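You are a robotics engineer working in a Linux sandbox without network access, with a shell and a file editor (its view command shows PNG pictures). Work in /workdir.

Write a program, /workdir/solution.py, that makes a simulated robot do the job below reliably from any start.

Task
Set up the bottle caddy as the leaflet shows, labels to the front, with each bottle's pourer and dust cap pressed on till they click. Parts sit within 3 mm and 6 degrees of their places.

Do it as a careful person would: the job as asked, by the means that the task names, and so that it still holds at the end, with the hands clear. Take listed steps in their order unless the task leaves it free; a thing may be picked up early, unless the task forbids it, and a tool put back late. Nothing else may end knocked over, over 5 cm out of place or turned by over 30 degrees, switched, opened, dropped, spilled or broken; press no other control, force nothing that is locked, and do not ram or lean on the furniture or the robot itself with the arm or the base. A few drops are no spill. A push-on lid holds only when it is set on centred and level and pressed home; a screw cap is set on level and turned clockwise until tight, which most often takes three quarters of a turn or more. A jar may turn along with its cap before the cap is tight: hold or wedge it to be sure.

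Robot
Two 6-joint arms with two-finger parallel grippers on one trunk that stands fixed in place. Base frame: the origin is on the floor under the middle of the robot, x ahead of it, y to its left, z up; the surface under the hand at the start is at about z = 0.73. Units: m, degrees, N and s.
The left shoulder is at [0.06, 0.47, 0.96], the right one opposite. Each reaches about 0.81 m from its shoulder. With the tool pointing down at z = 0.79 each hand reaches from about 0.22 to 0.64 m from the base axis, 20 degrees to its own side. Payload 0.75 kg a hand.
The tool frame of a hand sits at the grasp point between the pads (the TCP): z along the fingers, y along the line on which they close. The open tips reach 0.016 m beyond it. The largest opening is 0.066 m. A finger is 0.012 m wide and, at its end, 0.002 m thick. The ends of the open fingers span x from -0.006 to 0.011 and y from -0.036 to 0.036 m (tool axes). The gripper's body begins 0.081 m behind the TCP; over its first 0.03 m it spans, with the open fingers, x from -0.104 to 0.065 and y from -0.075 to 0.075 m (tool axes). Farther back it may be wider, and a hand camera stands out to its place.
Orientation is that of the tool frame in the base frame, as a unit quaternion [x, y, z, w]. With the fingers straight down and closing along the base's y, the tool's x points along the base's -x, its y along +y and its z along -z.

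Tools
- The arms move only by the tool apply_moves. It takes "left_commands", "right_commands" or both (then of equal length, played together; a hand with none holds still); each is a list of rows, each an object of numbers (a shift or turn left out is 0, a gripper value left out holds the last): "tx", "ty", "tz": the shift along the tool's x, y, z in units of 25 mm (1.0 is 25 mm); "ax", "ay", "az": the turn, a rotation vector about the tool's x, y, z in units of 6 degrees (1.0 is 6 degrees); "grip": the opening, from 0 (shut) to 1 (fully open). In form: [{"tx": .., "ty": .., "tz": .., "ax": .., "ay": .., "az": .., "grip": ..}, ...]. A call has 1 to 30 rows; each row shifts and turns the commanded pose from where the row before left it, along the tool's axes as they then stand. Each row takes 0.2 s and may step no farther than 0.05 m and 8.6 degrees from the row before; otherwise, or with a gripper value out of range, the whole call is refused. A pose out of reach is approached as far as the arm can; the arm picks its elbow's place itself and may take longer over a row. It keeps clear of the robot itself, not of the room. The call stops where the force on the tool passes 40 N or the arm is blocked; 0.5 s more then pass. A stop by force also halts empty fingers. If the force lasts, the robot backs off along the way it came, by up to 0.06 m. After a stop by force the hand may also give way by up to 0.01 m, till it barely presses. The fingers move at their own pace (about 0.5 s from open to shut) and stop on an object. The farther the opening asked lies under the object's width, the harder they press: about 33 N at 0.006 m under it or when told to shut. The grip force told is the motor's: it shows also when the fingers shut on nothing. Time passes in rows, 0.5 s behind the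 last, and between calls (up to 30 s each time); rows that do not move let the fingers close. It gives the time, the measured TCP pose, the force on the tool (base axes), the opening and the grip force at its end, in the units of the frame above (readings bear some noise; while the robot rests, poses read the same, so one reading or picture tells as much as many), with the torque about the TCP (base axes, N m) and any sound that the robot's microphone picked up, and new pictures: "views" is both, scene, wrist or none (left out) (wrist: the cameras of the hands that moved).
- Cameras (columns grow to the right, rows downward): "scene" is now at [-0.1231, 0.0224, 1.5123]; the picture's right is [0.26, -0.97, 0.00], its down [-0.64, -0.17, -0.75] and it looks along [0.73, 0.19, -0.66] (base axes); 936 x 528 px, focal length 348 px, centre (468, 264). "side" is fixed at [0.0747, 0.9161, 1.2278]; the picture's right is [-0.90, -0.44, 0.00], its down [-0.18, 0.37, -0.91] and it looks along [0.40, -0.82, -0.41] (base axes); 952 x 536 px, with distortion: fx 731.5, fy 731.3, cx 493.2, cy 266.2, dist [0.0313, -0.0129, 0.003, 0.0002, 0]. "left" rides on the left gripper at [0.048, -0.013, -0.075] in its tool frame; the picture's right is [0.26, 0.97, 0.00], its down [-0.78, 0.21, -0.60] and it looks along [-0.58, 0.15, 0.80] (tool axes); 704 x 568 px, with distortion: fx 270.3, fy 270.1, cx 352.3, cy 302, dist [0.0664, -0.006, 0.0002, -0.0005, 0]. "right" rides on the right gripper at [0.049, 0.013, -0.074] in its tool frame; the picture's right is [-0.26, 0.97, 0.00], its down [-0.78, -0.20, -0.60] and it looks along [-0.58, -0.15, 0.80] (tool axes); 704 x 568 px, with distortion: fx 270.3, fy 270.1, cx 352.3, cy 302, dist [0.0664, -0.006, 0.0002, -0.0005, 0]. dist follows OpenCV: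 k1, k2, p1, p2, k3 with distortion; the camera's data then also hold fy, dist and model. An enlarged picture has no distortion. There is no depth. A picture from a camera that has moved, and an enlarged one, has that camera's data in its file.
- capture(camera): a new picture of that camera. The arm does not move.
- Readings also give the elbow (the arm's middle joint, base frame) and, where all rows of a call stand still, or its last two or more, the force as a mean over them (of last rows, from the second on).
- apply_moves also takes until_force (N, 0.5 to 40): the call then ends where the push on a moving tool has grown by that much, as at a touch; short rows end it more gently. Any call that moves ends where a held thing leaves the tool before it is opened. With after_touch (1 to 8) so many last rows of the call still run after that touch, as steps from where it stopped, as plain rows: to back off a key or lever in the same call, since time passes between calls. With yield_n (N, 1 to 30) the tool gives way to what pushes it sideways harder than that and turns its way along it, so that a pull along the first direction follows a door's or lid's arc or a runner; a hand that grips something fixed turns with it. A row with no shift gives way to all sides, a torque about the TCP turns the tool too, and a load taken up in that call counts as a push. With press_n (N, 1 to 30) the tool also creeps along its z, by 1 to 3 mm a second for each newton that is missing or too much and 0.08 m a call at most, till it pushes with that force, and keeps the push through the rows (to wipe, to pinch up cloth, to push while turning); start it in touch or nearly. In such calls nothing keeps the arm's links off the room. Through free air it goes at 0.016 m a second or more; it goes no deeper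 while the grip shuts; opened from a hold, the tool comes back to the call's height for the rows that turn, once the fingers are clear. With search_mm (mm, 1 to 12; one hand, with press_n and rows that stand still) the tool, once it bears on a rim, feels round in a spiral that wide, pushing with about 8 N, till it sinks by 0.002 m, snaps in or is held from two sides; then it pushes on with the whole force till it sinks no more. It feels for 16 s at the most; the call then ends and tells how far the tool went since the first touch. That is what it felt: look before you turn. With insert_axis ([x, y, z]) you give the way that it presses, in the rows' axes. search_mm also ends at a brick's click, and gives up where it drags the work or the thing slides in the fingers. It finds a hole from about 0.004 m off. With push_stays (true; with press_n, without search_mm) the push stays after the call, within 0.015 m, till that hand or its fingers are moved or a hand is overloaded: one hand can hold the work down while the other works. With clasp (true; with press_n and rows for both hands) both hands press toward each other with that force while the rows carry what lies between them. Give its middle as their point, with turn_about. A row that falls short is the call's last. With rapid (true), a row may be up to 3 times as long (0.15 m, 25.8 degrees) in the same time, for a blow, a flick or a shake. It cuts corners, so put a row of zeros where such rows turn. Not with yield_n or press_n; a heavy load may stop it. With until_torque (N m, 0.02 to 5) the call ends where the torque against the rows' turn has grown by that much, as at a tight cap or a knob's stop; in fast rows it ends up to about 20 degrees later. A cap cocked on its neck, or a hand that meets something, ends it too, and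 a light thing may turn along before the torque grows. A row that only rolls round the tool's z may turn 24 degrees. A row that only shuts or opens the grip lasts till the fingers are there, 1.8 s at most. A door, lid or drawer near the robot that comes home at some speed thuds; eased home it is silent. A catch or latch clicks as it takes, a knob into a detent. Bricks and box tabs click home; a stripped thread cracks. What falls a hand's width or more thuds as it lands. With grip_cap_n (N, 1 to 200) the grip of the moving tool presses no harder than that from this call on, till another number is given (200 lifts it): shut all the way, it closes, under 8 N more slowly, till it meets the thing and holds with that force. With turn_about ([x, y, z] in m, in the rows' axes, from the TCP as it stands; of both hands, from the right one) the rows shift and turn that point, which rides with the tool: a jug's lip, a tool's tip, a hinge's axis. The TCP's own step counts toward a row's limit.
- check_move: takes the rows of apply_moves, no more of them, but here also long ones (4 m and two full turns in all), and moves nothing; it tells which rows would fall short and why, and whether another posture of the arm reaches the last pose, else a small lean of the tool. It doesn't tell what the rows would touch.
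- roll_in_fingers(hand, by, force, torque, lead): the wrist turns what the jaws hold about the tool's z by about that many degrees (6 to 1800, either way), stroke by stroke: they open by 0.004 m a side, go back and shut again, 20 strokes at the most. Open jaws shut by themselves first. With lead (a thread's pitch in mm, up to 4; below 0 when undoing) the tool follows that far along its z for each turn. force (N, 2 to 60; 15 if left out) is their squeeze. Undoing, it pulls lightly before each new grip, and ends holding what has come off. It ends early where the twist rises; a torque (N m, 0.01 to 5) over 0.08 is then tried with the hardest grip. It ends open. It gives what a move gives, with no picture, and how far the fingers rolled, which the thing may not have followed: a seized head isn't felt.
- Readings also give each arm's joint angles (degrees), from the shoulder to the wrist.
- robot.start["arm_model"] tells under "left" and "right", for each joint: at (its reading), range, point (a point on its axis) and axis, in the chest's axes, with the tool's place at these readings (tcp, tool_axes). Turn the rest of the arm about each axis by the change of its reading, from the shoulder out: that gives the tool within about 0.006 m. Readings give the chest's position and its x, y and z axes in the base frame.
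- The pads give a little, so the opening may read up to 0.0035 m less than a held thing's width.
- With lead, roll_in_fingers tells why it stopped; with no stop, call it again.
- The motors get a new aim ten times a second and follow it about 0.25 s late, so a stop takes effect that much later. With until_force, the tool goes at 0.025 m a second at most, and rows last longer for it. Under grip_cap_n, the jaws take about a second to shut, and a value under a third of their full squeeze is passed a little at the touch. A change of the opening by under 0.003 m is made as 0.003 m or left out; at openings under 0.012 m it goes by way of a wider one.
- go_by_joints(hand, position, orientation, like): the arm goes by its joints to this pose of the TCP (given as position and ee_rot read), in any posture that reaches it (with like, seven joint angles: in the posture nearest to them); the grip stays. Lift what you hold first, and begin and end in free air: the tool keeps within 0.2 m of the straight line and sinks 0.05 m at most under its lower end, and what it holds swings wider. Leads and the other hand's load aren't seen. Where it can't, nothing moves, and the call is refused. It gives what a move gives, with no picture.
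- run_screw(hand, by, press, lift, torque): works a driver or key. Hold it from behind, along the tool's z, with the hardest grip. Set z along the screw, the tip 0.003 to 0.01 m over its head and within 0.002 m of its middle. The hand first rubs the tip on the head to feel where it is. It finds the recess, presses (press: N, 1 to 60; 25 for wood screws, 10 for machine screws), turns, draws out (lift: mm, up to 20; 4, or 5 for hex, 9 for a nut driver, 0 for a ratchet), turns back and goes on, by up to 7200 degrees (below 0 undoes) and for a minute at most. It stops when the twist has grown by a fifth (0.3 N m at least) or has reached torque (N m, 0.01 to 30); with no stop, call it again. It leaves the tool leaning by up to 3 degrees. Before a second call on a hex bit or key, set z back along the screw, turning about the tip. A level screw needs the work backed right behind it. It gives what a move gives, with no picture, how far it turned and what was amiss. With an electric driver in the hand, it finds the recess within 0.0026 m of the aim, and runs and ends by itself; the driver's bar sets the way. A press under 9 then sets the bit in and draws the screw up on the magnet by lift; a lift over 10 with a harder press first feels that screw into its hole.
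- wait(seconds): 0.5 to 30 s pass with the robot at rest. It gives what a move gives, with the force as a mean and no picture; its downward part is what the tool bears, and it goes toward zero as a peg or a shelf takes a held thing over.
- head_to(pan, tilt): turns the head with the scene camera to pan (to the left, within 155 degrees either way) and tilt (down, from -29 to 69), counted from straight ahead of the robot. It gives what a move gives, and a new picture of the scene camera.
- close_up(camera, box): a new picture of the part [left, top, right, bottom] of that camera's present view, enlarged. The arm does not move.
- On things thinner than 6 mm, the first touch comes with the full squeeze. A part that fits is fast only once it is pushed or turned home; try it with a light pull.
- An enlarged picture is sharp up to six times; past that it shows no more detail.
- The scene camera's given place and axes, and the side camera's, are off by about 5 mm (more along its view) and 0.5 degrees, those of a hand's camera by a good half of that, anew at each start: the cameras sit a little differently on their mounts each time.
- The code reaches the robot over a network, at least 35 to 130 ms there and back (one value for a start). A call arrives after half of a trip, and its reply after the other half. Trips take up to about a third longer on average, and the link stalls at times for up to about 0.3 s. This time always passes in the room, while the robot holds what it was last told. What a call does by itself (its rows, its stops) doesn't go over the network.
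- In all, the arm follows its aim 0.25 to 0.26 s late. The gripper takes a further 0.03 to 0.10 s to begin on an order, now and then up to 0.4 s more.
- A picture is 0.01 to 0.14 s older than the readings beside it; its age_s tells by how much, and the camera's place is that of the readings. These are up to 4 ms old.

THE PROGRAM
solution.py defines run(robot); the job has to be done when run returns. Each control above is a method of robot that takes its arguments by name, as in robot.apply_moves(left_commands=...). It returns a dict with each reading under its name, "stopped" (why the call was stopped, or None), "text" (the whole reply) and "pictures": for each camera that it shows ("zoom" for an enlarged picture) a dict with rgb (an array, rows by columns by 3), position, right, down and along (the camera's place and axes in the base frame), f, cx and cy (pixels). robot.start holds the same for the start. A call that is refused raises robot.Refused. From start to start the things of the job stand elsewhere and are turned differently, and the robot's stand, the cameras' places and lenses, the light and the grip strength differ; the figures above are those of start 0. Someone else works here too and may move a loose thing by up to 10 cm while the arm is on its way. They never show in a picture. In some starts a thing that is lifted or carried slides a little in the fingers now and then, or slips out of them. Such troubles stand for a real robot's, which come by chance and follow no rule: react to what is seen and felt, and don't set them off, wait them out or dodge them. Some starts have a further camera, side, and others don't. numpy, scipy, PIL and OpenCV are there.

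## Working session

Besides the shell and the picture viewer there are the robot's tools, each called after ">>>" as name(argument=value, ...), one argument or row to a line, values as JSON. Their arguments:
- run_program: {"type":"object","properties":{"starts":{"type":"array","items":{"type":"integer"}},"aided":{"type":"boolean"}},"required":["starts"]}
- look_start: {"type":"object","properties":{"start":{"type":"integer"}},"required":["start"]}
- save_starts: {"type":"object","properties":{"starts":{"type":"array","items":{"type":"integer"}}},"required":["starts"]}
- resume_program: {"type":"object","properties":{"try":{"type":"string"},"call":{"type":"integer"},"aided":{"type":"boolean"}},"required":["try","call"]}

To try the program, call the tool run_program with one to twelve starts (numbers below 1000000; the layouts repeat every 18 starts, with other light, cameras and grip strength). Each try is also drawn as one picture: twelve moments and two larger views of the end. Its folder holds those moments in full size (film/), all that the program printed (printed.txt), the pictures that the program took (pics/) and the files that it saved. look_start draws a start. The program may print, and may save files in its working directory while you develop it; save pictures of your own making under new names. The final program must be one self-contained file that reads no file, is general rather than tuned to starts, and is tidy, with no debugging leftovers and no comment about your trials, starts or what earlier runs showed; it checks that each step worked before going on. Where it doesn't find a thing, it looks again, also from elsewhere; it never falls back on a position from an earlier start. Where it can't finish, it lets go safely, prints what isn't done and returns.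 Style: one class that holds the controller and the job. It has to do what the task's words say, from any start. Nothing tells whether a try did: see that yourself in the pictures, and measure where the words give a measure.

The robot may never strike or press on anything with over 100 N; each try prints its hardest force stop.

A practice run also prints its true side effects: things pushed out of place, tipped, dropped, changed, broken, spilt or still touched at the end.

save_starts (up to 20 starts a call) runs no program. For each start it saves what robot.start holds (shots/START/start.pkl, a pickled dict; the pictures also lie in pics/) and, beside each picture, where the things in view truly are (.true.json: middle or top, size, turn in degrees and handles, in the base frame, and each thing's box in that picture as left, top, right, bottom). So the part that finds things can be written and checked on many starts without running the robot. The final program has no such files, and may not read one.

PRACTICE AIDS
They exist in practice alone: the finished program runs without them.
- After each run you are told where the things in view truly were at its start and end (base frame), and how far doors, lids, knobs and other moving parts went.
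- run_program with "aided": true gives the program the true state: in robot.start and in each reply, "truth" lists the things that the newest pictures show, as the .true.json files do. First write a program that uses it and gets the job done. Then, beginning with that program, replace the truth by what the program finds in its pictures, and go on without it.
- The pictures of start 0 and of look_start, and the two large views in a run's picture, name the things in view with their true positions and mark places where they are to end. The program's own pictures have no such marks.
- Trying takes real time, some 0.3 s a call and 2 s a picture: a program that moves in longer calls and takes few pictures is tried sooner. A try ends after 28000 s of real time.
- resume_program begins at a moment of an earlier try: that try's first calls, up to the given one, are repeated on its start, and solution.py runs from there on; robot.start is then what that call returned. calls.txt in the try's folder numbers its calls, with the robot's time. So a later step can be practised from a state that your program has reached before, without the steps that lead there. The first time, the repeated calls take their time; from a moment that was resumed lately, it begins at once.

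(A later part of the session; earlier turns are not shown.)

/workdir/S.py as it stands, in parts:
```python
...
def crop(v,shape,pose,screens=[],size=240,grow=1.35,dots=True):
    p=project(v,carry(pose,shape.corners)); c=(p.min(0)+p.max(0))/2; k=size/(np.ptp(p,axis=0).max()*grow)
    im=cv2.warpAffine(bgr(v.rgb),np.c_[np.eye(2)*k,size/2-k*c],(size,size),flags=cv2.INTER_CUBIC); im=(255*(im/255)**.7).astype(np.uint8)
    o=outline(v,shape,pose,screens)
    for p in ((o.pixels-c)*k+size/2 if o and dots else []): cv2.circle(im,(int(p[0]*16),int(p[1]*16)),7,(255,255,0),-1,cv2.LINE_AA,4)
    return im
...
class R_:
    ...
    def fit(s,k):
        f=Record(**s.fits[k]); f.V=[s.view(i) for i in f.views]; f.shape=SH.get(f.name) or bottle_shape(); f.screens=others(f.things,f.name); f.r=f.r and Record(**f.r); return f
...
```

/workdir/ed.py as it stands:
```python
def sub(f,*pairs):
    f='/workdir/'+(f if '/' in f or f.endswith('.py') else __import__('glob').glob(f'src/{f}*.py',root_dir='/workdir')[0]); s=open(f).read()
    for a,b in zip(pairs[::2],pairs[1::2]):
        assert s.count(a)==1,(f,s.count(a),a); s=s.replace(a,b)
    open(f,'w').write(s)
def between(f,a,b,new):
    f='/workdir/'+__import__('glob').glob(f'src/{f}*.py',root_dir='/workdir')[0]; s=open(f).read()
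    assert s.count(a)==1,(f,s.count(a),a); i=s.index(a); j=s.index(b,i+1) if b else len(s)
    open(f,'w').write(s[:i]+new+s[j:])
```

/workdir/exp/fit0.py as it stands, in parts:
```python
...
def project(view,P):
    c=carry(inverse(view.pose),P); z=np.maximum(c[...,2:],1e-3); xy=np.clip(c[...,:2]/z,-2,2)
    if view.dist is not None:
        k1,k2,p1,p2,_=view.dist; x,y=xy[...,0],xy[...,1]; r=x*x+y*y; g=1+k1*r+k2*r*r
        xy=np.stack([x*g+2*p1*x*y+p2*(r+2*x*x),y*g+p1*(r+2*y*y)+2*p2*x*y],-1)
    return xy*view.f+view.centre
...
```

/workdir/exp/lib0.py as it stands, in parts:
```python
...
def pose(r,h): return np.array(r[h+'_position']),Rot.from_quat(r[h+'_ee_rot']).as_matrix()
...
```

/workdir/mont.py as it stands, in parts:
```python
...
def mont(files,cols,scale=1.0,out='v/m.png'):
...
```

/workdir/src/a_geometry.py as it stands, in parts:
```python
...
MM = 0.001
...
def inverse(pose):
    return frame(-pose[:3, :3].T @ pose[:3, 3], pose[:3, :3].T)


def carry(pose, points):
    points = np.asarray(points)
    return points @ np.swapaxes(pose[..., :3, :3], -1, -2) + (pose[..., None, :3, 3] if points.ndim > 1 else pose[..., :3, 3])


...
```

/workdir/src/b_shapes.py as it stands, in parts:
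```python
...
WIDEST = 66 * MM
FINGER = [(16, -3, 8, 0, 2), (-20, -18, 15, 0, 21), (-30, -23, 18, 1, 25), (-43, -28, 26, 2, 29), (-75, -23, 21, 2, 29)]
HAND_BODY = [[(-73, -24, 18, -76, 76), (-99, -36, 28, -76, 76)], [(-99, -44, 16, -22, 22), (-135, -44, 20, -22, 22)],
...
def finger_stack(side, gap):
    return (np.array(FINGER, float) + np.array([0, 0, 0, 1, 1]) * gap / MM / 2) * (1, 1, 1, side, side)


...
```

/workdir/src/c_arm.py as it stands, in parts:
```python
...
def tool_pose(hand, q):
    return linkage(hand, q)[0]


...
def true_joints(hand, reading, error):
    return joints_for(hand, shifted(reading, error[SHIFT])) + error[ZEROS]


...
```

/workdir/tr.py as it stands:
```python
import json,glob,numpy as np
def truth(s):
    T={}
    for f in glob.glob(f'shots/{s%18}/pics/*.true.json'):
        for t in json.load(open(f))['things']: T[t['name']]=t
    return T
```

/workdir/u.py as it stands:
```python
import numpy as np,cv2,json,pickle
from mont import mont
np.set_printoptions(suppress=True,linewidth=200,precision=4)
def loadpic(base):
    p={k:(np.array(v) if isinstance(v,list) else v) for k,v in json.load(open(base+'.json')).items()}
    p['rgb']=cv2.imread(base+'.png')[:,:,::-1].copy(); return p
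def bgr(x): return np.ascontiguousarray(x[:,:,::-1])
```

View /workdir/runs/016_start132/film.png

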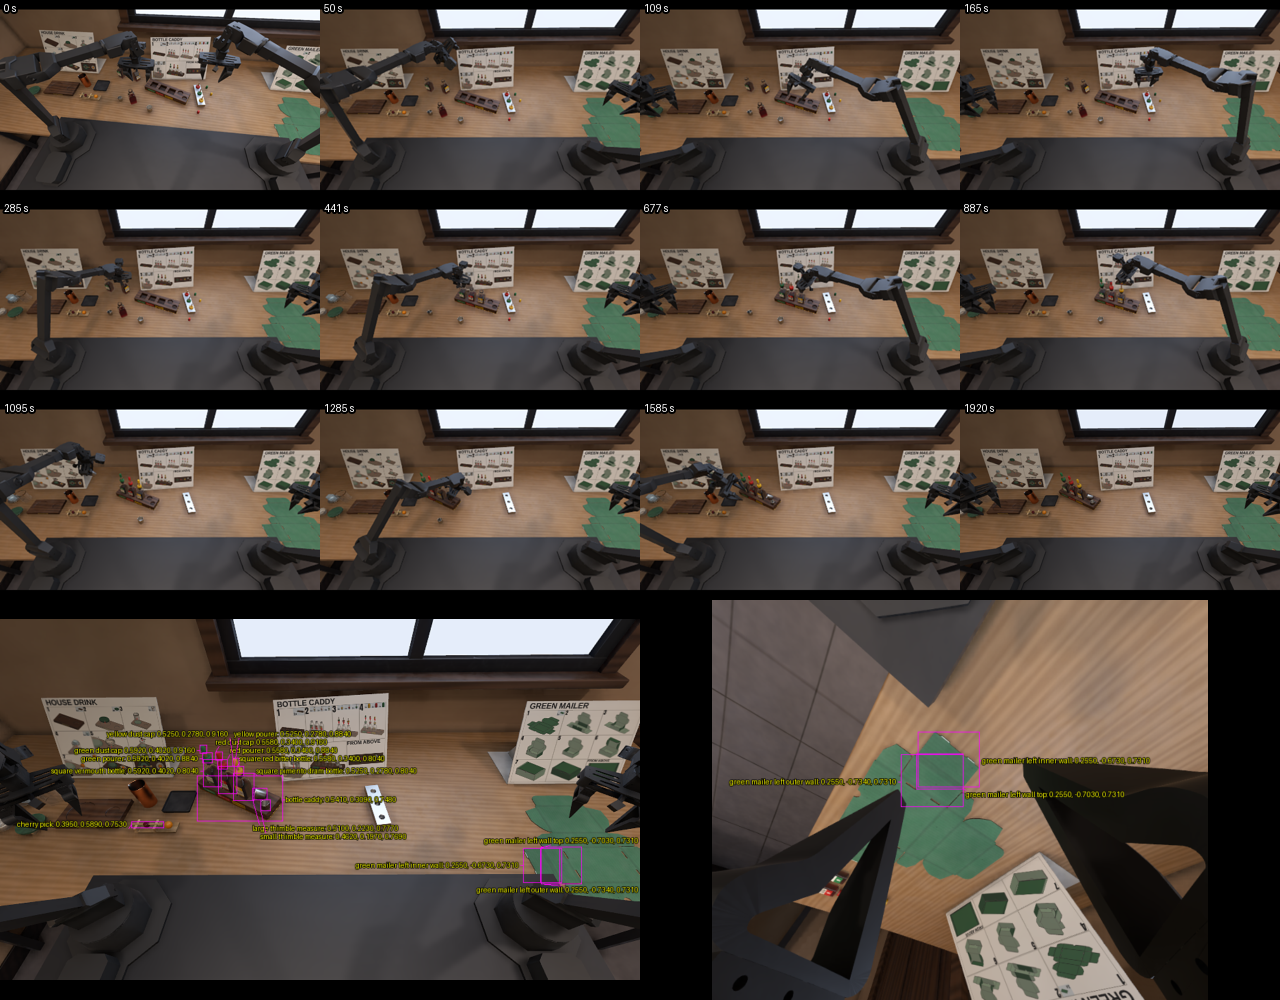

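```bash
cd /workdir && grep -v "settle\| at \[\| enter \[\|check_hold\|wiggle" runs/016_start132/log.txt | awk '$1>=804 && $1<900' | cut -c1-150 | head -14; grep -B4 -A8 " 749 \| 750  1185  enter" runs/016_start132/log.txt | grep -v "fit#56[56]" | cut -c1-160 | tail -13; for s in 122 125 135 138; do echo == $s; grep -B2 "SETBACK.*where" runs/016_start$s/log.txt | grep "fit#" | awk 'NR%2==1' | cut -c1-160 | head -8; done
```

```text
 881  1322   land [2.0 4.3 4.9] F [-14.9 15.5 11.5] gap 33.00
 882  1324   land [2.1 4.1 5.0] F [-25.1 21.8 14.3] gap 33.00
 883  1325   land [2.2 4.4 4.4] F [-25.1 23.4 17.2] gap 33.00
 884  1326   land [2.2 5.1 2.1] F [-23.5 21.5 17.1] gap 33.00
 889  1331  fit#567 inspect caddy [1.0 -0.6 -0.1 0.0 0.0 0.2] m 0.62 t 0.97 s 0.37 true-fit [-2.2 -3.0 0.2] yaw -1 tilt 0
 889  1331  fit#568 inspect caddy [1.0 -0.7 -0.1 0.0 0.0 0.2] m 0.63 t 0.97 s 0.37 true-fit [-2.2 -2.8 0.3] yaw -1 tilt 0
 889  1331  fit#569 inspect large measure [-0.2 -1.3 0.2 0.0 -0.0 -0.3] m 0.31 t 0.74 s 1.00 true-fit [-1.4 4.4 3.0] yaw 0 tilt 61
 889  1331  fit#570 inspect large measure [-0.1 -1.6 0.1 0.0 -0.0 -4.8] m 0.30 t 0.73 s 1.00 true-fit [-1.5 4.7 3.2] yaw 0 tilt 61
 890  1331  !! SETBACK the large measure isn't where it was
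 890  1331 back_off
 896  1340 find large measure #584-603 NONE
 750  1185  fit#563 check_hold large measure [-0.1 0.2 -1.4 -0.1 -0.0 0.0] m 0.62 t 0.91 s 0.77 true-fit [-2.1 -8.4 1.2] yaw 0 tilt 23
 750  1185  fit#564 check_hold large measure [-1.4 -8.8 -0.9 -15.4 2.5 -0.1] m 0.75 t 0.93 s 0.79 true-fit [-1.6 -4.7 1.6] yaw 0 tilt 23
 750  1185  enter left
 754  1190   settle 4 [-0.8 0.5 -0.1] [0.9 0.5 0.2] tilt -28 q3 57
 756  1192   settle 2 [-0.4 0.3 1.5] [0.8 0.6 0.2] tilt -28 q3 56
 757  1193   enter [0.4 -0.3 14.6] F [-9.7 8.6 3.6] gap 33.00
 758  1194   enter [1.6 -1.4 13.7] F [1.7 -1.0 4.4] gap 33.00
 759  1195   enter [1.0 -0.8 12.0] F [3.3 -1.9 4.9] gap 33.00
 760  1197   enter [0.5 -0.1 11.0] F [-13.0 9.3 7.1] gap 33.00
 761  1198   enter [0.7 0.0 10.9] F [-12.8 9.0 10.8] gap 33.00
 762  1199   wiggle [0.8 0.2 10.9] F [-20.5 15.4 11.5] gap 33.00
== 122
 435   756  fit#351 pick green cap [2.2 0.9 0.0 -0.0 0.0 -0.3] m 0.00 t 0.02 s 1.00 true-fit [-35.5 40.8 -0.2] yaw -0 tilt 90
 542   908  fit#476 inspect yellow pourer [-0.8 0.2 -0.1 0.0 -0.0 1.1] m 0.83 t 0.67 s 0.29 true-fit [-2.9 0.5 0.3] yaw -0 tilt 0
== 125
 468   800  fit#353 pick green cap [-0.4 -0.2 0.0 0.0 -0.0 0.0] m 0.00 t 0.02 s 1.00 true-fit [-63.6 -63.3 0.7] yaw -0 tilt 0
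 618  1033  fit#552 inspect yellow pourer [-1.2 -0.2 -0.3 -0.0 0.0 0.2] m 0.76 t 0.62 s 0.26 true-fit [-6.3 5.3 -0.7] yaw -0 tilt 0
== 135
 456   798  fit#345 line_up green pourer none
 467   827  fit#366 line_up green pourer none
 603  1028  fit#462 line_up green pourer none
 614  1057  fit#483 line_up green pourer none
 625  1085  fit#504 line_up green pourer none
 696  1204  fit#552 inspect green pourer [0.1 0.5 -0.2 -0.0 0.0 0.2] m 0.88 t 0.88 s 0.23 true-fit [-2.2 0.3 0.1] yaw -0 tilt 0
== 138
 459   811  fit#373 line_up yellow pourer none
 470   840  fit#394 line_up yellow pourer none
 521   928  fit#440 line_up red pourer none
 532   955  fit#461 line_up red pourer none
 609  1073  fit#527 pick yellow cap [15.8 12.5 0.0 0.0 -0.0 6.2] m 0.02 t 0.04 s 0.75 true-fit [-62.8 11.2 -0.9] yaw 0 tilt 90
 659  1157  fit#573 inspect yellow pourer [-0.1 -0.1 0.1 0.0 0.0 1.3] m 0.75 t 0.50 s 0.24 true-fit [-4.6 -0.2 -0.1] yaw -0 tilt 0
 679  1197  fit#596 line_up red pourer [0.6 0.2 0.0 -0.0 -0.0 -0.4] m 0.97 t 0.50 s 0.18 true-fit [-0.8 2.5 0.2] yaw 0 tilt 0
 690  1224  fit#617 line_up red pourer [0.5 -0.0 0.0 0.0 -0.0 -0.5] m 0.97 t 0.50 s 0.23 true-fit [-0.7 2.7 0.2] yaw 0 tilt 0
```

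```bash
cd /workdir && cat > /tmp/t.py <<'E'
from S import *
ims=[]
for r,ks in(('016_start135',(345,462)),('016_start138',(373,596))):
    R=R_(r)
    for k in ks:
        f=R.fit(k); ims+=[crop(v,f.shape,f.expected,f.screens,300,2.6) for v in f.V]
        t=tool_pose(f.V[0].camera,true_joints(f.V[0].camera,f.V[0].readings[f.V[0].camera],R.errors[f.V[0].camera])); print(r,k,f.V[0].camera,np.round(t[:3,2],2),np.round(t[:3,0],2))
mont(ims,4,1,'v/a.png')
E
./py /tmp/t.py
```

```text
016_start135 345 right [ 0.99  0.1  -0.14] [0.13 0.02 0.99]
016_start135 462 right [ 0.96  0.04 -0.29] [0.29 0.02 0.96]
016_start138 373 right [ 0.91  0.29 -0.29] [0.27 0.11 0.96]
016_start138 596 left [ 0.89  0.04 -0.46] [0.46 0.03 0.89]
```

View /workdir/v/a.png

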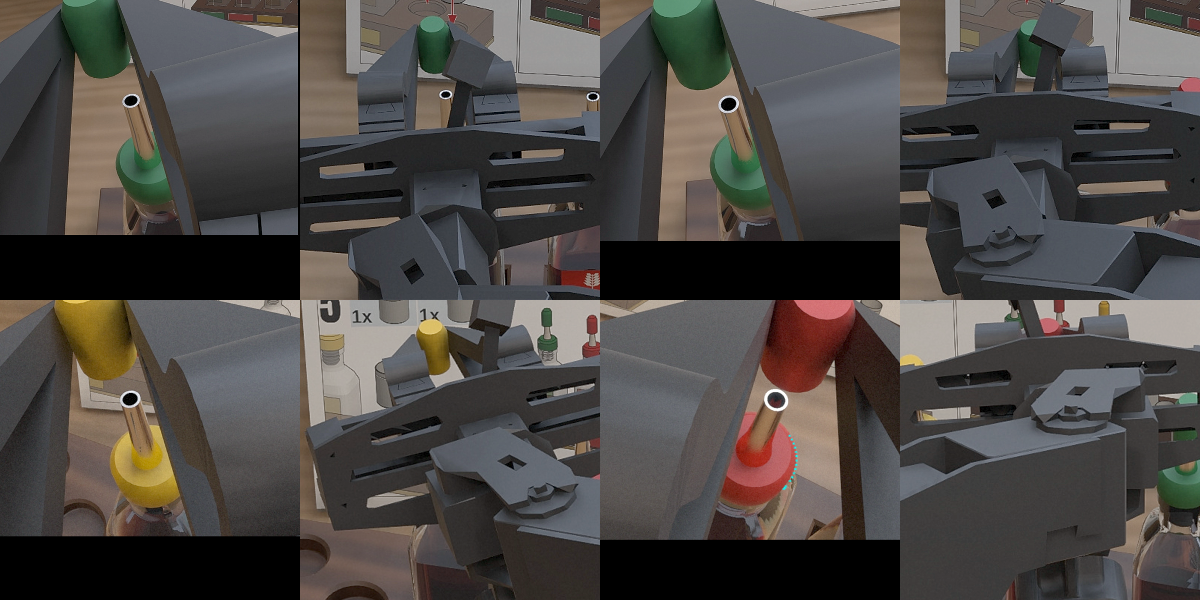

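```bash
cd /workdir && cat > exp/fg.py <<'E'
from S import *
import sys
ims=[]
for r,k in(('016_start135',345),('016_start138',596),('016_start135',552)):
    R=R_(r); f=R.fit(k); v=f.V[0]; im=bgr(v.rgb); im=(255*(im/255)**.6).astype(np.uint8)
    t=tool_pose(v.camera,true_joints(v.camera,v.readings[v.camera],R.errors[v.camera])); print(v.gaps[v.camera],carry(inverse(t),v.pose[:3,3])/MM)
    for side in(-1,1):
        st=finger_stack(side,v.gaps[v.camera])
        for col,(ix,iy) in zip(((0,0,255),(0,255,0),(255,255,0)),((2,3),(1,3),(2,4))):
            P=np.vstack([np.linspace(a,b,20) for a,b in itertools.pairwise(st[:,[ix,iy,0]])])*MM; P=carry(t,P); P=P[(P-v.pose[:3,3])@v.pose[:3,2]>.005]
            cv2.polylines(im,[project(v,P).round().astype(np.int32)],False,col,1,cv2.LINE_AA)
        for z,x0,x1,y0,y1 in st[:4]:
            p=project(v,carry(t,np.array([[x1,y0,z]])*MM))[0]; cv2.putText(im,str(int(z)),tuple(p.astype(int).tolist()),0,.5,(255,255,255))
    ims.append(cv2.resize(im,None,fx=.72,fy=.72,interpolation=cv2.INTER_AREA))
mont(ims,3,1,'v/a.png')
E
./py exp/fg.py
```

```text
0.0141 [ 48.2262  14.4566 -75.0374]
0.0137 [ 47.4994 -12.7217 -76.9611]
0.0307 [ 48.1414  14.2828 -74.9752]
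```

View /workdir/v/a.png

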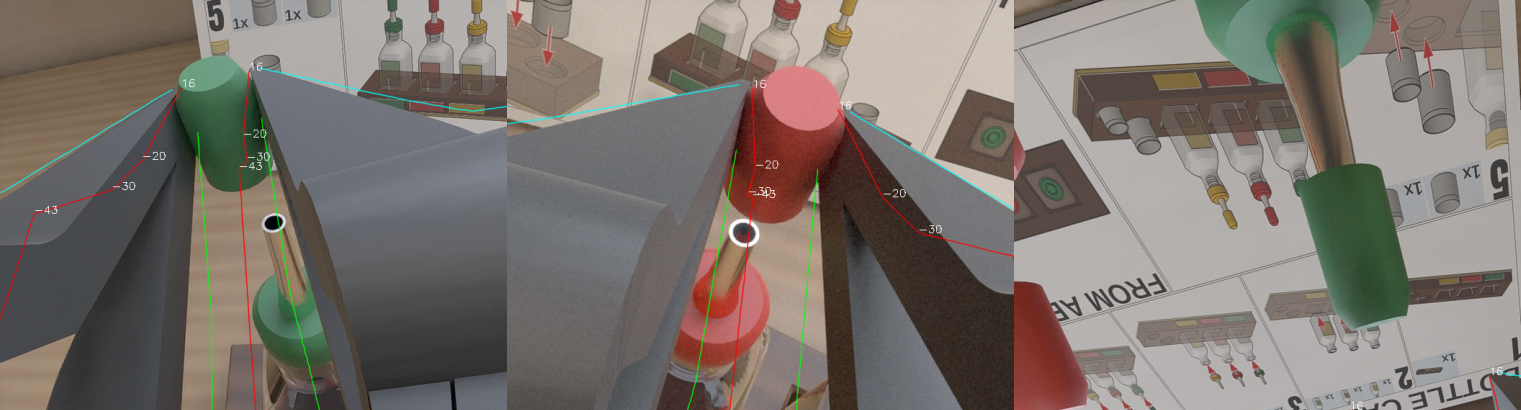

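```bash
cd /workdir && ./py - <<'E'
from ed import *
sub('b_',"FINGER = [(16, -3, 8, 0, 2), (-20, -18, 15, 0, 21), (-30, -23, 18, 1, 25), (-43, -28, 26, 2, 29), (-75, -23, 21, 2, 29)]","FINGER = [(16, -3, 8, 0, 2), (-20, -18, 15, 3.5, 21), (-30, -23, 18, 4.5, 25), (-43, -28, 26, 6, 29), (-75, -23, 21, 7, 29)]")
E
sed -i "s/('016_start135',552)/('016_start138',373)/" exp/fg.py; ./py exp/fg.py
```

```text
0.0141 [ 48.2262  14.4566 -75.0374]
0.0137 [ 47.4994 -12.7217 -76.9611]
0.0139 [ 44.8517  12.6195 -74.5942]
```

View /workdir/v/a.png

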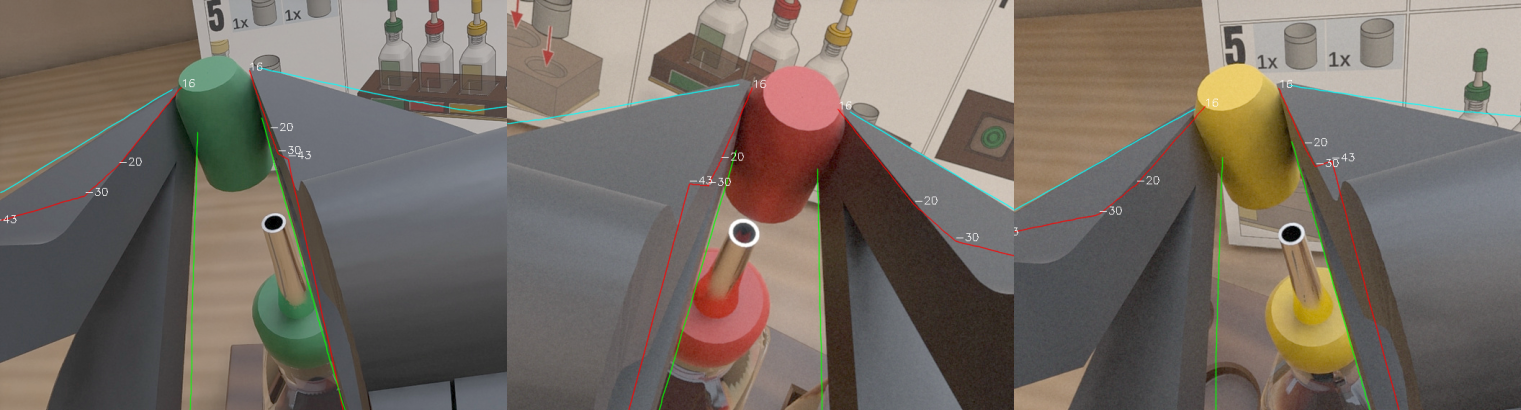

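```bash
cd /workdir && grep -v "settle\| at \[\| enter \[\|check_hold\|wiggle\| land" runs/016_start122/log.txt | awk '$1>=385 && $1<470' | cut -c1-150; echo; grep -v "settle\| at \[\| enter \[\|wiggle\| land" runs/016_start136/log.txt | awk '$1>=150' | cut -c1-170 | head -48
```

```text
 389   682   >> heard snap
 394   688  fit#306 inspect yellow bottle [-0.5 0.4 0.1 0.0 0.0 0.2] m 0.65 t 0.42 s 0.71 true-fit [-1.0 -0.0 0.7] yaw -0 tilt 0
 394   688  fit#307 inspect yellow bottle [-0.6 0.5 0.0 0.0 0.0 0.5] m 0.62 t 0.42 s 0.71 true-fit [-0.9 -0.1 0.8] yaw -0 tilt 0
 394   688  fit#308 inspect yellow pourer [-0.2 0.2 0.4 -0.0 -0.0 1.9] m 0.85 t 0.87 s 1.00 true-fit [-0.9 -0.2 0.3] yaw -0 tilt 0
 394   688  fit#309 inspect yellow pourer [-0.2 0.2 0.4 -0.0 -0.0 3.1] m 0.86 t 0.88 s 1.00 true-fit [-0.8 -0.2 0.3] yaw -0 tilt 0
 398   695 pick green cap
 402   704  fit#324 pick green cap [-0.7 -0.1 -0.1 -0.0 0.0 -2.8] m 0.64 t 0.98 s 1.00 true-fit [-1.4 0.2 -0.8] yaw 0 tilt 90
 402   704  fit#325 pick green cap [-1.3 0.8 -0.5 0.0 -0.0 -2.3] m 0.42 t 0.98 s 1.00 true-fit [-1.6 0.0 -0.3] yaw -0 tilt 90
 402   704  fit#326 pick green cap [-0.7 -0.1 -0.1 -0.0 0.0 -2.8] m 0.63 t 0.98 s 1.00 true-fit [-1.4 0.2 -0.7] yaw 0 tilt 90
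 402   704  fit#327 pick green cap [-1.3 0.8 -0.5 0.0 -0.0 -2.3] m 0.42 t 0.98 s 1.00 true-fit [-1.5 0.0 -0.3] yaw -0 tilt 90
 408   712  shut 13.90 33.10
 410   714 set_down right
 427   739  fit#331 set_down green cap [1.2 6.4 -0.3 0.0 -0.0 -0.3] m 0.71 t 0.98 s 1.00 true-fit [-1.3 1.6 -0.2] yaw 0 tilt 90
 427   739  fit#332 set_down green cap [1.2 6.1 -0.7 0.0 -0.0 -0.5] m 0.59 t 0.98 s 1.00 true-fit [-1.1 1.9 0.2] yaw 0 tilt 90
 427   739  fit#333 set_down green cap [1.3 6.5 -0.4 0.0 -0.0 -0.3] m 0.70 t 0.98 s 1.00 true-fit [-1.3 1.5 -0.1] yaw 0 tilt 90
 427   739  fit#334 set_down green cap [1.2 6.1 -0.7 0.0 -0.0 -0.6] m 0.60 t 0.98 s 1.00 true-fit [-1.1 1.8 0.2] yaw 0 tilt 90
 431   747 pick green cap
 435   756  fit#349 pick green cap [0.6 0.2 0.0 -0.0 0.0 0.9] m 0.00 t 0.02 s 1.00 true-fit [-33.7 41.3 -0.2] yaw -0 tilt 90
 435   756  fit#350 pick green cap [0.2 -0.2 -0.0 0.0 -0.0 -1.3] m 0.00 t 0.02 s 1.00 true-fit [-33.2 41.6 -0.2] yaw 0 tilt 90
 435   756  fit#351 pick green cap [2.2 0.9 0.0 -0.0 0.0 -0.3] m 0.00 t 0.02 s 1.00 true-fit [-35.5 40.8 -0.2] yaw -0 tilt 90
 435   756  fit#352 pick green cap [11.2 9.2 0.0 -0.0 0.0 -4.4] m 0.01 t 0.04 s 0.71 true-fit [-43.8 31.8 -0.2] yaw 0 tilt 90
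 436   756  !! SETBACK the green cap isn't where it was
 436   756 back_off
 442   766 find green cap #366-406 NONE
 447   780 find green cap #406-428 [238.7 34.3 738.6] up 0.00 m 0.48 t 0.97
 447   780 pick green cap
 447   780  !! SETBACK no grip brings the green cap to its place
 447   780 back_off
 450   780 pick red cap
 454   790  fit#442 pick red cap [-0.2 -0.2 0.5 -0.0 0.0 -3.0] m 0.73 t 0.97 s 1.00 true-fit [-1.5 1.4 -0.8] yaw -0 tilt 0
 454   790  fit#443 pick red cap [-0.2 -0.3 0.4 -0.0 0.0 -1.5] m 0.72 t 0.97 s 1.00 true-fit [-1.5 1.5 -0.8] yaw -0 tilt 0
 464   802  shut 13.60 32.70
 466   805 insert right

 155   408 find green bottle #372-402 [597.3 389.9 730.2] up 1.00 m 0.44 t 0.85
 161   425 find green bottle #402-430 [598.9 391.4 729.9] up 1.00 m 0.59 t 0.78
 167   441 find green bottle #430-456 [598.9 391.5 729.9] up 1.00 m 0.58 t 0.81
 167   441 pick yellow bottle
 167   441  !! SETBACK no grip brings the yellow bottle to its place
 167   441 back_off
 174   441 find green bottle #470-498 [602.2 393.7 729.7] up 1.00 m 0.56 t 0.95
 183   472 find green bottle #498-525 [596.8 389.5 730.0] up 1.00 m 0.42 t 0.82
 189   490 find green bottle #525-553 [598.7 391.2 729.9] up 1.00 m 0.56 t 0.76
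 195   505 find green bottle #553-584 [598.7 391.4 730.0] up 1.00 m 0.56 t 0.79
 195   505 pick red bottle
 199   518  fit#584 pick red bottle [-0.5 -0.4 0.2 0.0 0.0 -1.1] m 0.59 t 0.80 s 1.00 true-fit [-2.1 3.5 -0.6] yaw 0 tilt 0
 199   518  fit#585 pick red bottle [-0.5 -0.5 0.1 0.0 0.0 -1.1] m 0.59 t 0.80 s 1.00 true-fit [-2.1 3.5 -0.6] yaw 0 tilt 0
 202   523  shut 27.00 25.80
 204   526 insert left
 207   531  fit#586 check_hold red bottle [0.2 -0.4 -0.2 -0.1 0.1 0.1] m 0.54 t 0.66 s 0.93 true-fit [-1.1 3.7 -0.1] yaw 0 tilt 0
 207   531  fit#587 check_hold red bottle [0.2 -0.5 -0.8 0.0 0.4 0.2] m 0.57 t 0.65 s 0.93 true-fit [-1.5 3.9 0.6] yaw 0 tilt 0
 207   531  fit#588 check_hold red bottle [-0.1 -0.3 -1.3 0.3 0.8 0.2] m 0.56 t 0.64 s 0.93 true-fit [-1.6 4.0 1.1] yaw 0 tilt 0
 207   531  fit#589 line_up caddy [0.1 0.1 -0.3 -0.0 0.0 0.0] m 0.68 t 0.93 s 0.92 true-fit [-1.8 2.4 0.2] yaw 1 tilt 0
 207   531  fit#590 line_up caddy [0.1 0.2 -0.3 -0.0 0.0 0.0] m 0.68 t 0.93 s 0.92 true-fit [-1.8 2.4 0.2] yaw 1 tilt 0
 207   531  enter left
 240   567  fit#591 inspect caddy [0.0 -0.1 -0.3 -0.0 0.0 -0.0] m 0.63 t 0.93 s 0.91 true-fit [-1.8 2.5 0.5] yaw 1 tilt 0
 240   567  fit#592 inspect caddy [0.0 -0.1 -0.3 -0.0 0.0 -0.0] m 0.63 t 0.93 s 0.91 true-fit [-1.8 2.5 0.5] yaw 1 tilt 0
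 240   567  fit#593 inspect red bottle [0.3 -0.3 0.3 0.0 0.0 -0.3] m 0.59 t 0.63 s 0.97 true-fit [-1.6 3.8 0.2] yaw -0 tilt 0
 240   567  fit#594 inspect red bottle [0.3 -0.3 0.3 0.0 0.0 -0.3] m 0.59 t 0.63 s 0.97 true-fit [-1.6 3.8 0.2] yaw -0 tilt 0
 248   574 find green bottle #609-637 [602.1 393.6 729.7] up 1.00 m 0.56 t 0.95
 257   601 find green bottle #637-664 [597.9 390.3 730.1] up 1.00 m 0.46 t 0.82
 264   618 find green bottle #664-698 [598.5 391.1 730.1] up 1.00 m 0.56 t 0.77
 270   636 find green bottle #698-729 [598.5 391.3 730.0] up 1.00 m 0.55 t 0.81
 270   636 pick green bottle
 274   649  fit#729 pick green bottle [1.1 1.2 -0.4 0.0 0.0 -3.3] m 0.51 t 0.96 s 1.00 true-fit [-3.6 2.5 0.4] yaw 11 tilt 0
 274   649  fit#730 pick green bottle [1.8 0.4 -0.1 0.0 -0.0 -0.7] m 0.52 t 0.97 s 1.00 true-fit [-4.3 3.3 0.1] yaw 9 tilt 0
 280   657  shut 26.40 26.40
 282   660 set_down left
 286   669  fit#731 check_hold green bottle [0.1 0.2 -0.2 0.1 -0.0 0.4] m 0.40 t 0.87 s 0.86 true-fit [-1.5 3.9 1.7] yaw 11 tilt 1
 286   669  fit#732 check_hold green bottle [1.2 -3.1 -1.4 -1.1 -0.5 0.2] m 0.43 t 0.87 s 0.85 true-fit [-2.1 5.8 2.9] yaw 12 tilt 1
 286   669  fit#733 check_hold green bottle [0.9 -2.9 -1.0 -1.1 -0.4 6.8] m 0.48 t 0.85 s 0.84 true-fit [-1.9 5.7 2.5] yaw 5 tilt 1
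 298   683  fit#734 set_down green bottle [1.6 -1.9 -0.4 -0.0 -0.0 9.8] m 0.64 t 0.76 s 1.00 true-fit [-1.6 3.9 0.4] yaw 1 tilt 0
 298   683  fit#735 set_down green bottle [1.8 -2.0 -0.3 -0.0 -0.0 9.7] m 0.63 t 0.75 s 1.00 true-fit [-1.8 4.0 0.3] yaw 1 tilt 0
 302   690 pick green bottle
 306   699  fit#750 pick green bottle [0.4 0.0 -0.2 -0.0 -0.0 0.2] m 0.48 t 0.73 s 1.00 true-fit [-2.0 3.9 0.6] yaw 1 tilt 0
 306   699  fit#751 pick green bottle [0.4 0.0 -0.2 -0.0 -0.0 0.2] m 0.48 t 0.73 s 1.00 true-fit [-2.0 3.9 0.5] yaw 1 tilt 0
 314   709  shut 26.00 26.00
 316   712 insert left
 320   720  fit#752 check_hold green bottle [-0.2 -0.1 0.2 -0.1 0.1 -0.6] m 0.45 t 0.63 s 0.90 true-fit [-1.5 5.3 -0.1] yaw 2 tilt 0
 320   720  fit#753 check_hold green bottle [-0.1 -0.2 0.8 -0.4 -0.0 -0.4] m 0.50 t 0.64 s 0.91 true-fit [-1.5 5.1 -0.7] yaw 2 tilt 0
 320   720  fit#754 check_hold green bottle [-0.1 -0.3 1.2 -0.6 -0.1 -0.4] m 0.50 t 0.64 s 0.91 true-fit [-1.4 5.0 -1.1] yaw 2 tilt 0
 320   720  fit#755 line_up caddy [0.2 0.0 -0.4 -0.0 0.0 -0.0] m 0.51 t 0.96 s 0.82 true-fit [-2.0 2.5 0.9] yaw 1 tilt 0
```

View /workdir/runs/016_start136/film.png

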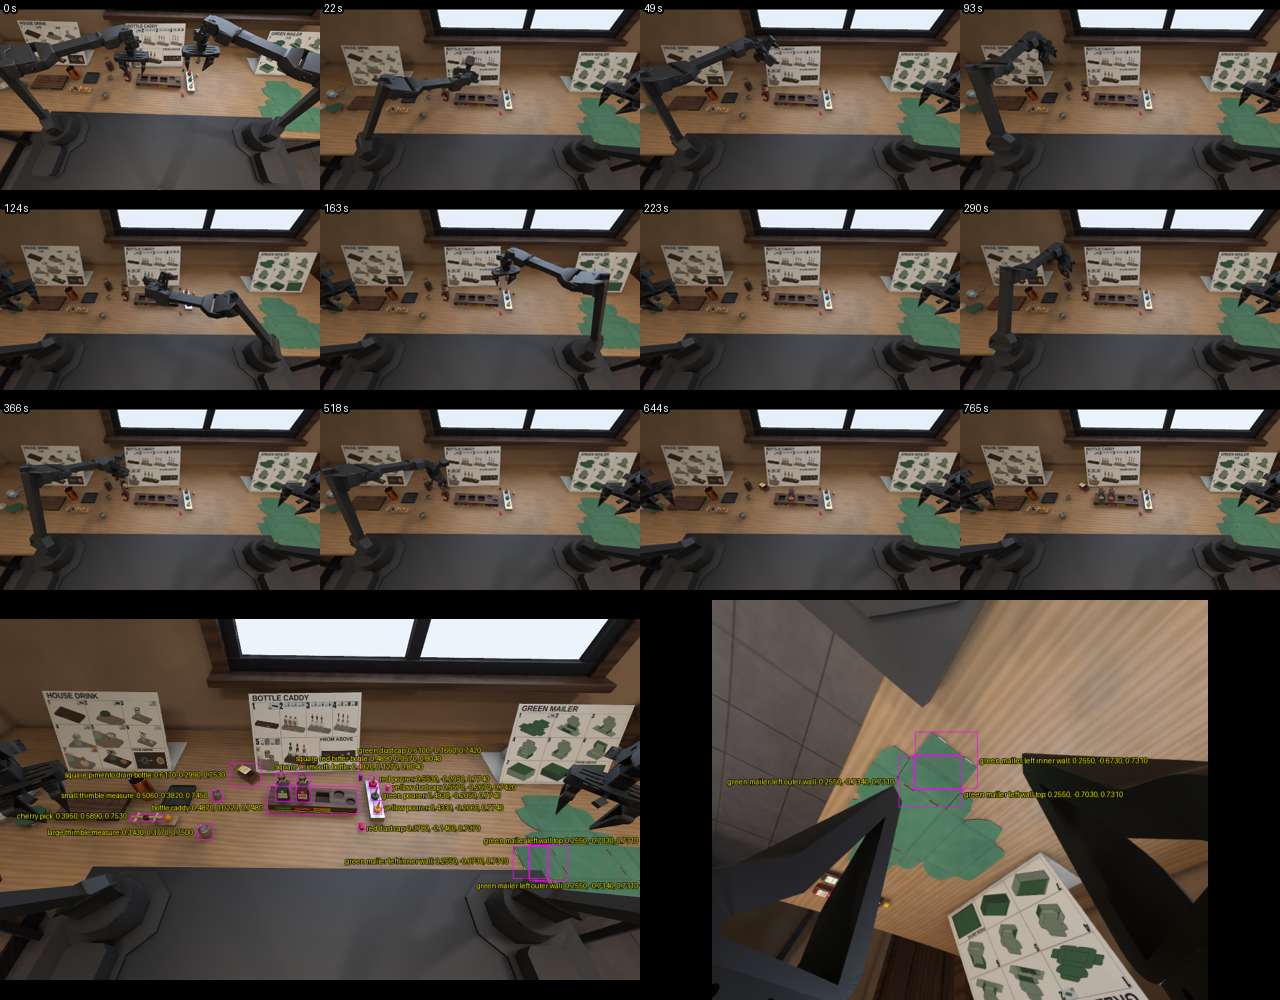

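```bash
cd /workdir && ls && ls src exp runs && wc -l src/* && cat build.sh ed.py
```

```text
S.py
__pycache__
build.sh
ed.py
exp
lay.py
mont.py
pics
py
runs
shots
solution.py
src
src_old0
start0
summ.py
tr.py
u.py
v
exp:
b1.py
b2.py
b3.py
b4.py
c1.py
c2.py
c3.py
c4.py
c5.py
d1.py
d2.py
d3.py
d4.py
d5.py
dev.py
e1.py
e2.py
e3.py
e4.py
e5.py
e6.py
e7.py
e8.py
f1.py
f1s.py
f2.py
fg.py
fit0.py
h1.py
h2.py
i1.py
i2.py
i3.py
i4.py
k1.py
k2.py
k3.py
k4.py
k5.py
k6.py
k7.py
l1.py
lib0.py
mock.py
p1.py
p2.py
p3.py
s1.py
s2.py
s3.py
s4.py
sfm.py
st.py
st2.py

runs:
002_start1
004_start23
004_start5
005_start11
006_start11
007_start12
007_start3
007_start8
008_start18
008_start19
008_start20
008_start21
008_start22
008_start24
008_start25
008_start26
008_start41
009_start27
009_start28
009_start29
009_start30
009_start31
009_start32
009_start33
009_start34
009_start35
010_start6
011_start10
011_start3
012_start22
012_start3
013_start10
013_start12
013_start3
013_start8
014_start108
014_start109
014_start110
014_start111
014_start113
014_start114
014_start115
014_start116
014_start117
014_start119
014_start120
014_start121
015_start108
015_start109
015_start111
015_start112
015_start113
015_start116
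015_start119
015_start121
016_start122
016_start123
016_start124
016_start125
016_start128
016_start132
016_start133
016_start135
016_start136
016_start138

src:
a_geometry.py
b_shapes.py
c_arm.py
d_camera.py
e_fit.py
f_find.py
g_plan.py
h_job1.py
   85 src/a_geometry.py
  221 src/b_shapes.py
   83 src/c_arm.py
  132 src/d_camera.py
  177 src/e_fit.py
  129 src/f_find.py
  191 src/g_plan.py
  709 src/h_job1.py
 1727 total
#!/bin/bash
# usage: build.sh [extra files]  -> solution.py
cat src/*.py "$@" > solution.py; python3 -m py_compile solution.py && wc -l solution.py
def sub(f,*pairs):
    f='/workdir/'+(f if '/' in f or f.endswith('.py') else __import__('glob').glob(f'src/{f}*.py',root_dir='/workdir')[0]); s=open(f).read()
    for a,b in zip(pairs[::2],pairs[1::2]):
        assert s.count(a)==1,(f,s.count(a),a); s=s.replace(a,b)
    open(f,'w').write(s)
def between(f,a,b,new):
    f='/workdir/'+__import__('glob').glob(f'src/{f}*.py',root_dir='/workdir')[0]; s=open(f).read()
    assert s.count(a)==1,(f,s.count(a),a); i=s.index(a); j=s.index(b,i+1) if b else len(s)
    open(f,'w').write(s[:i]+new+s[j:])
```

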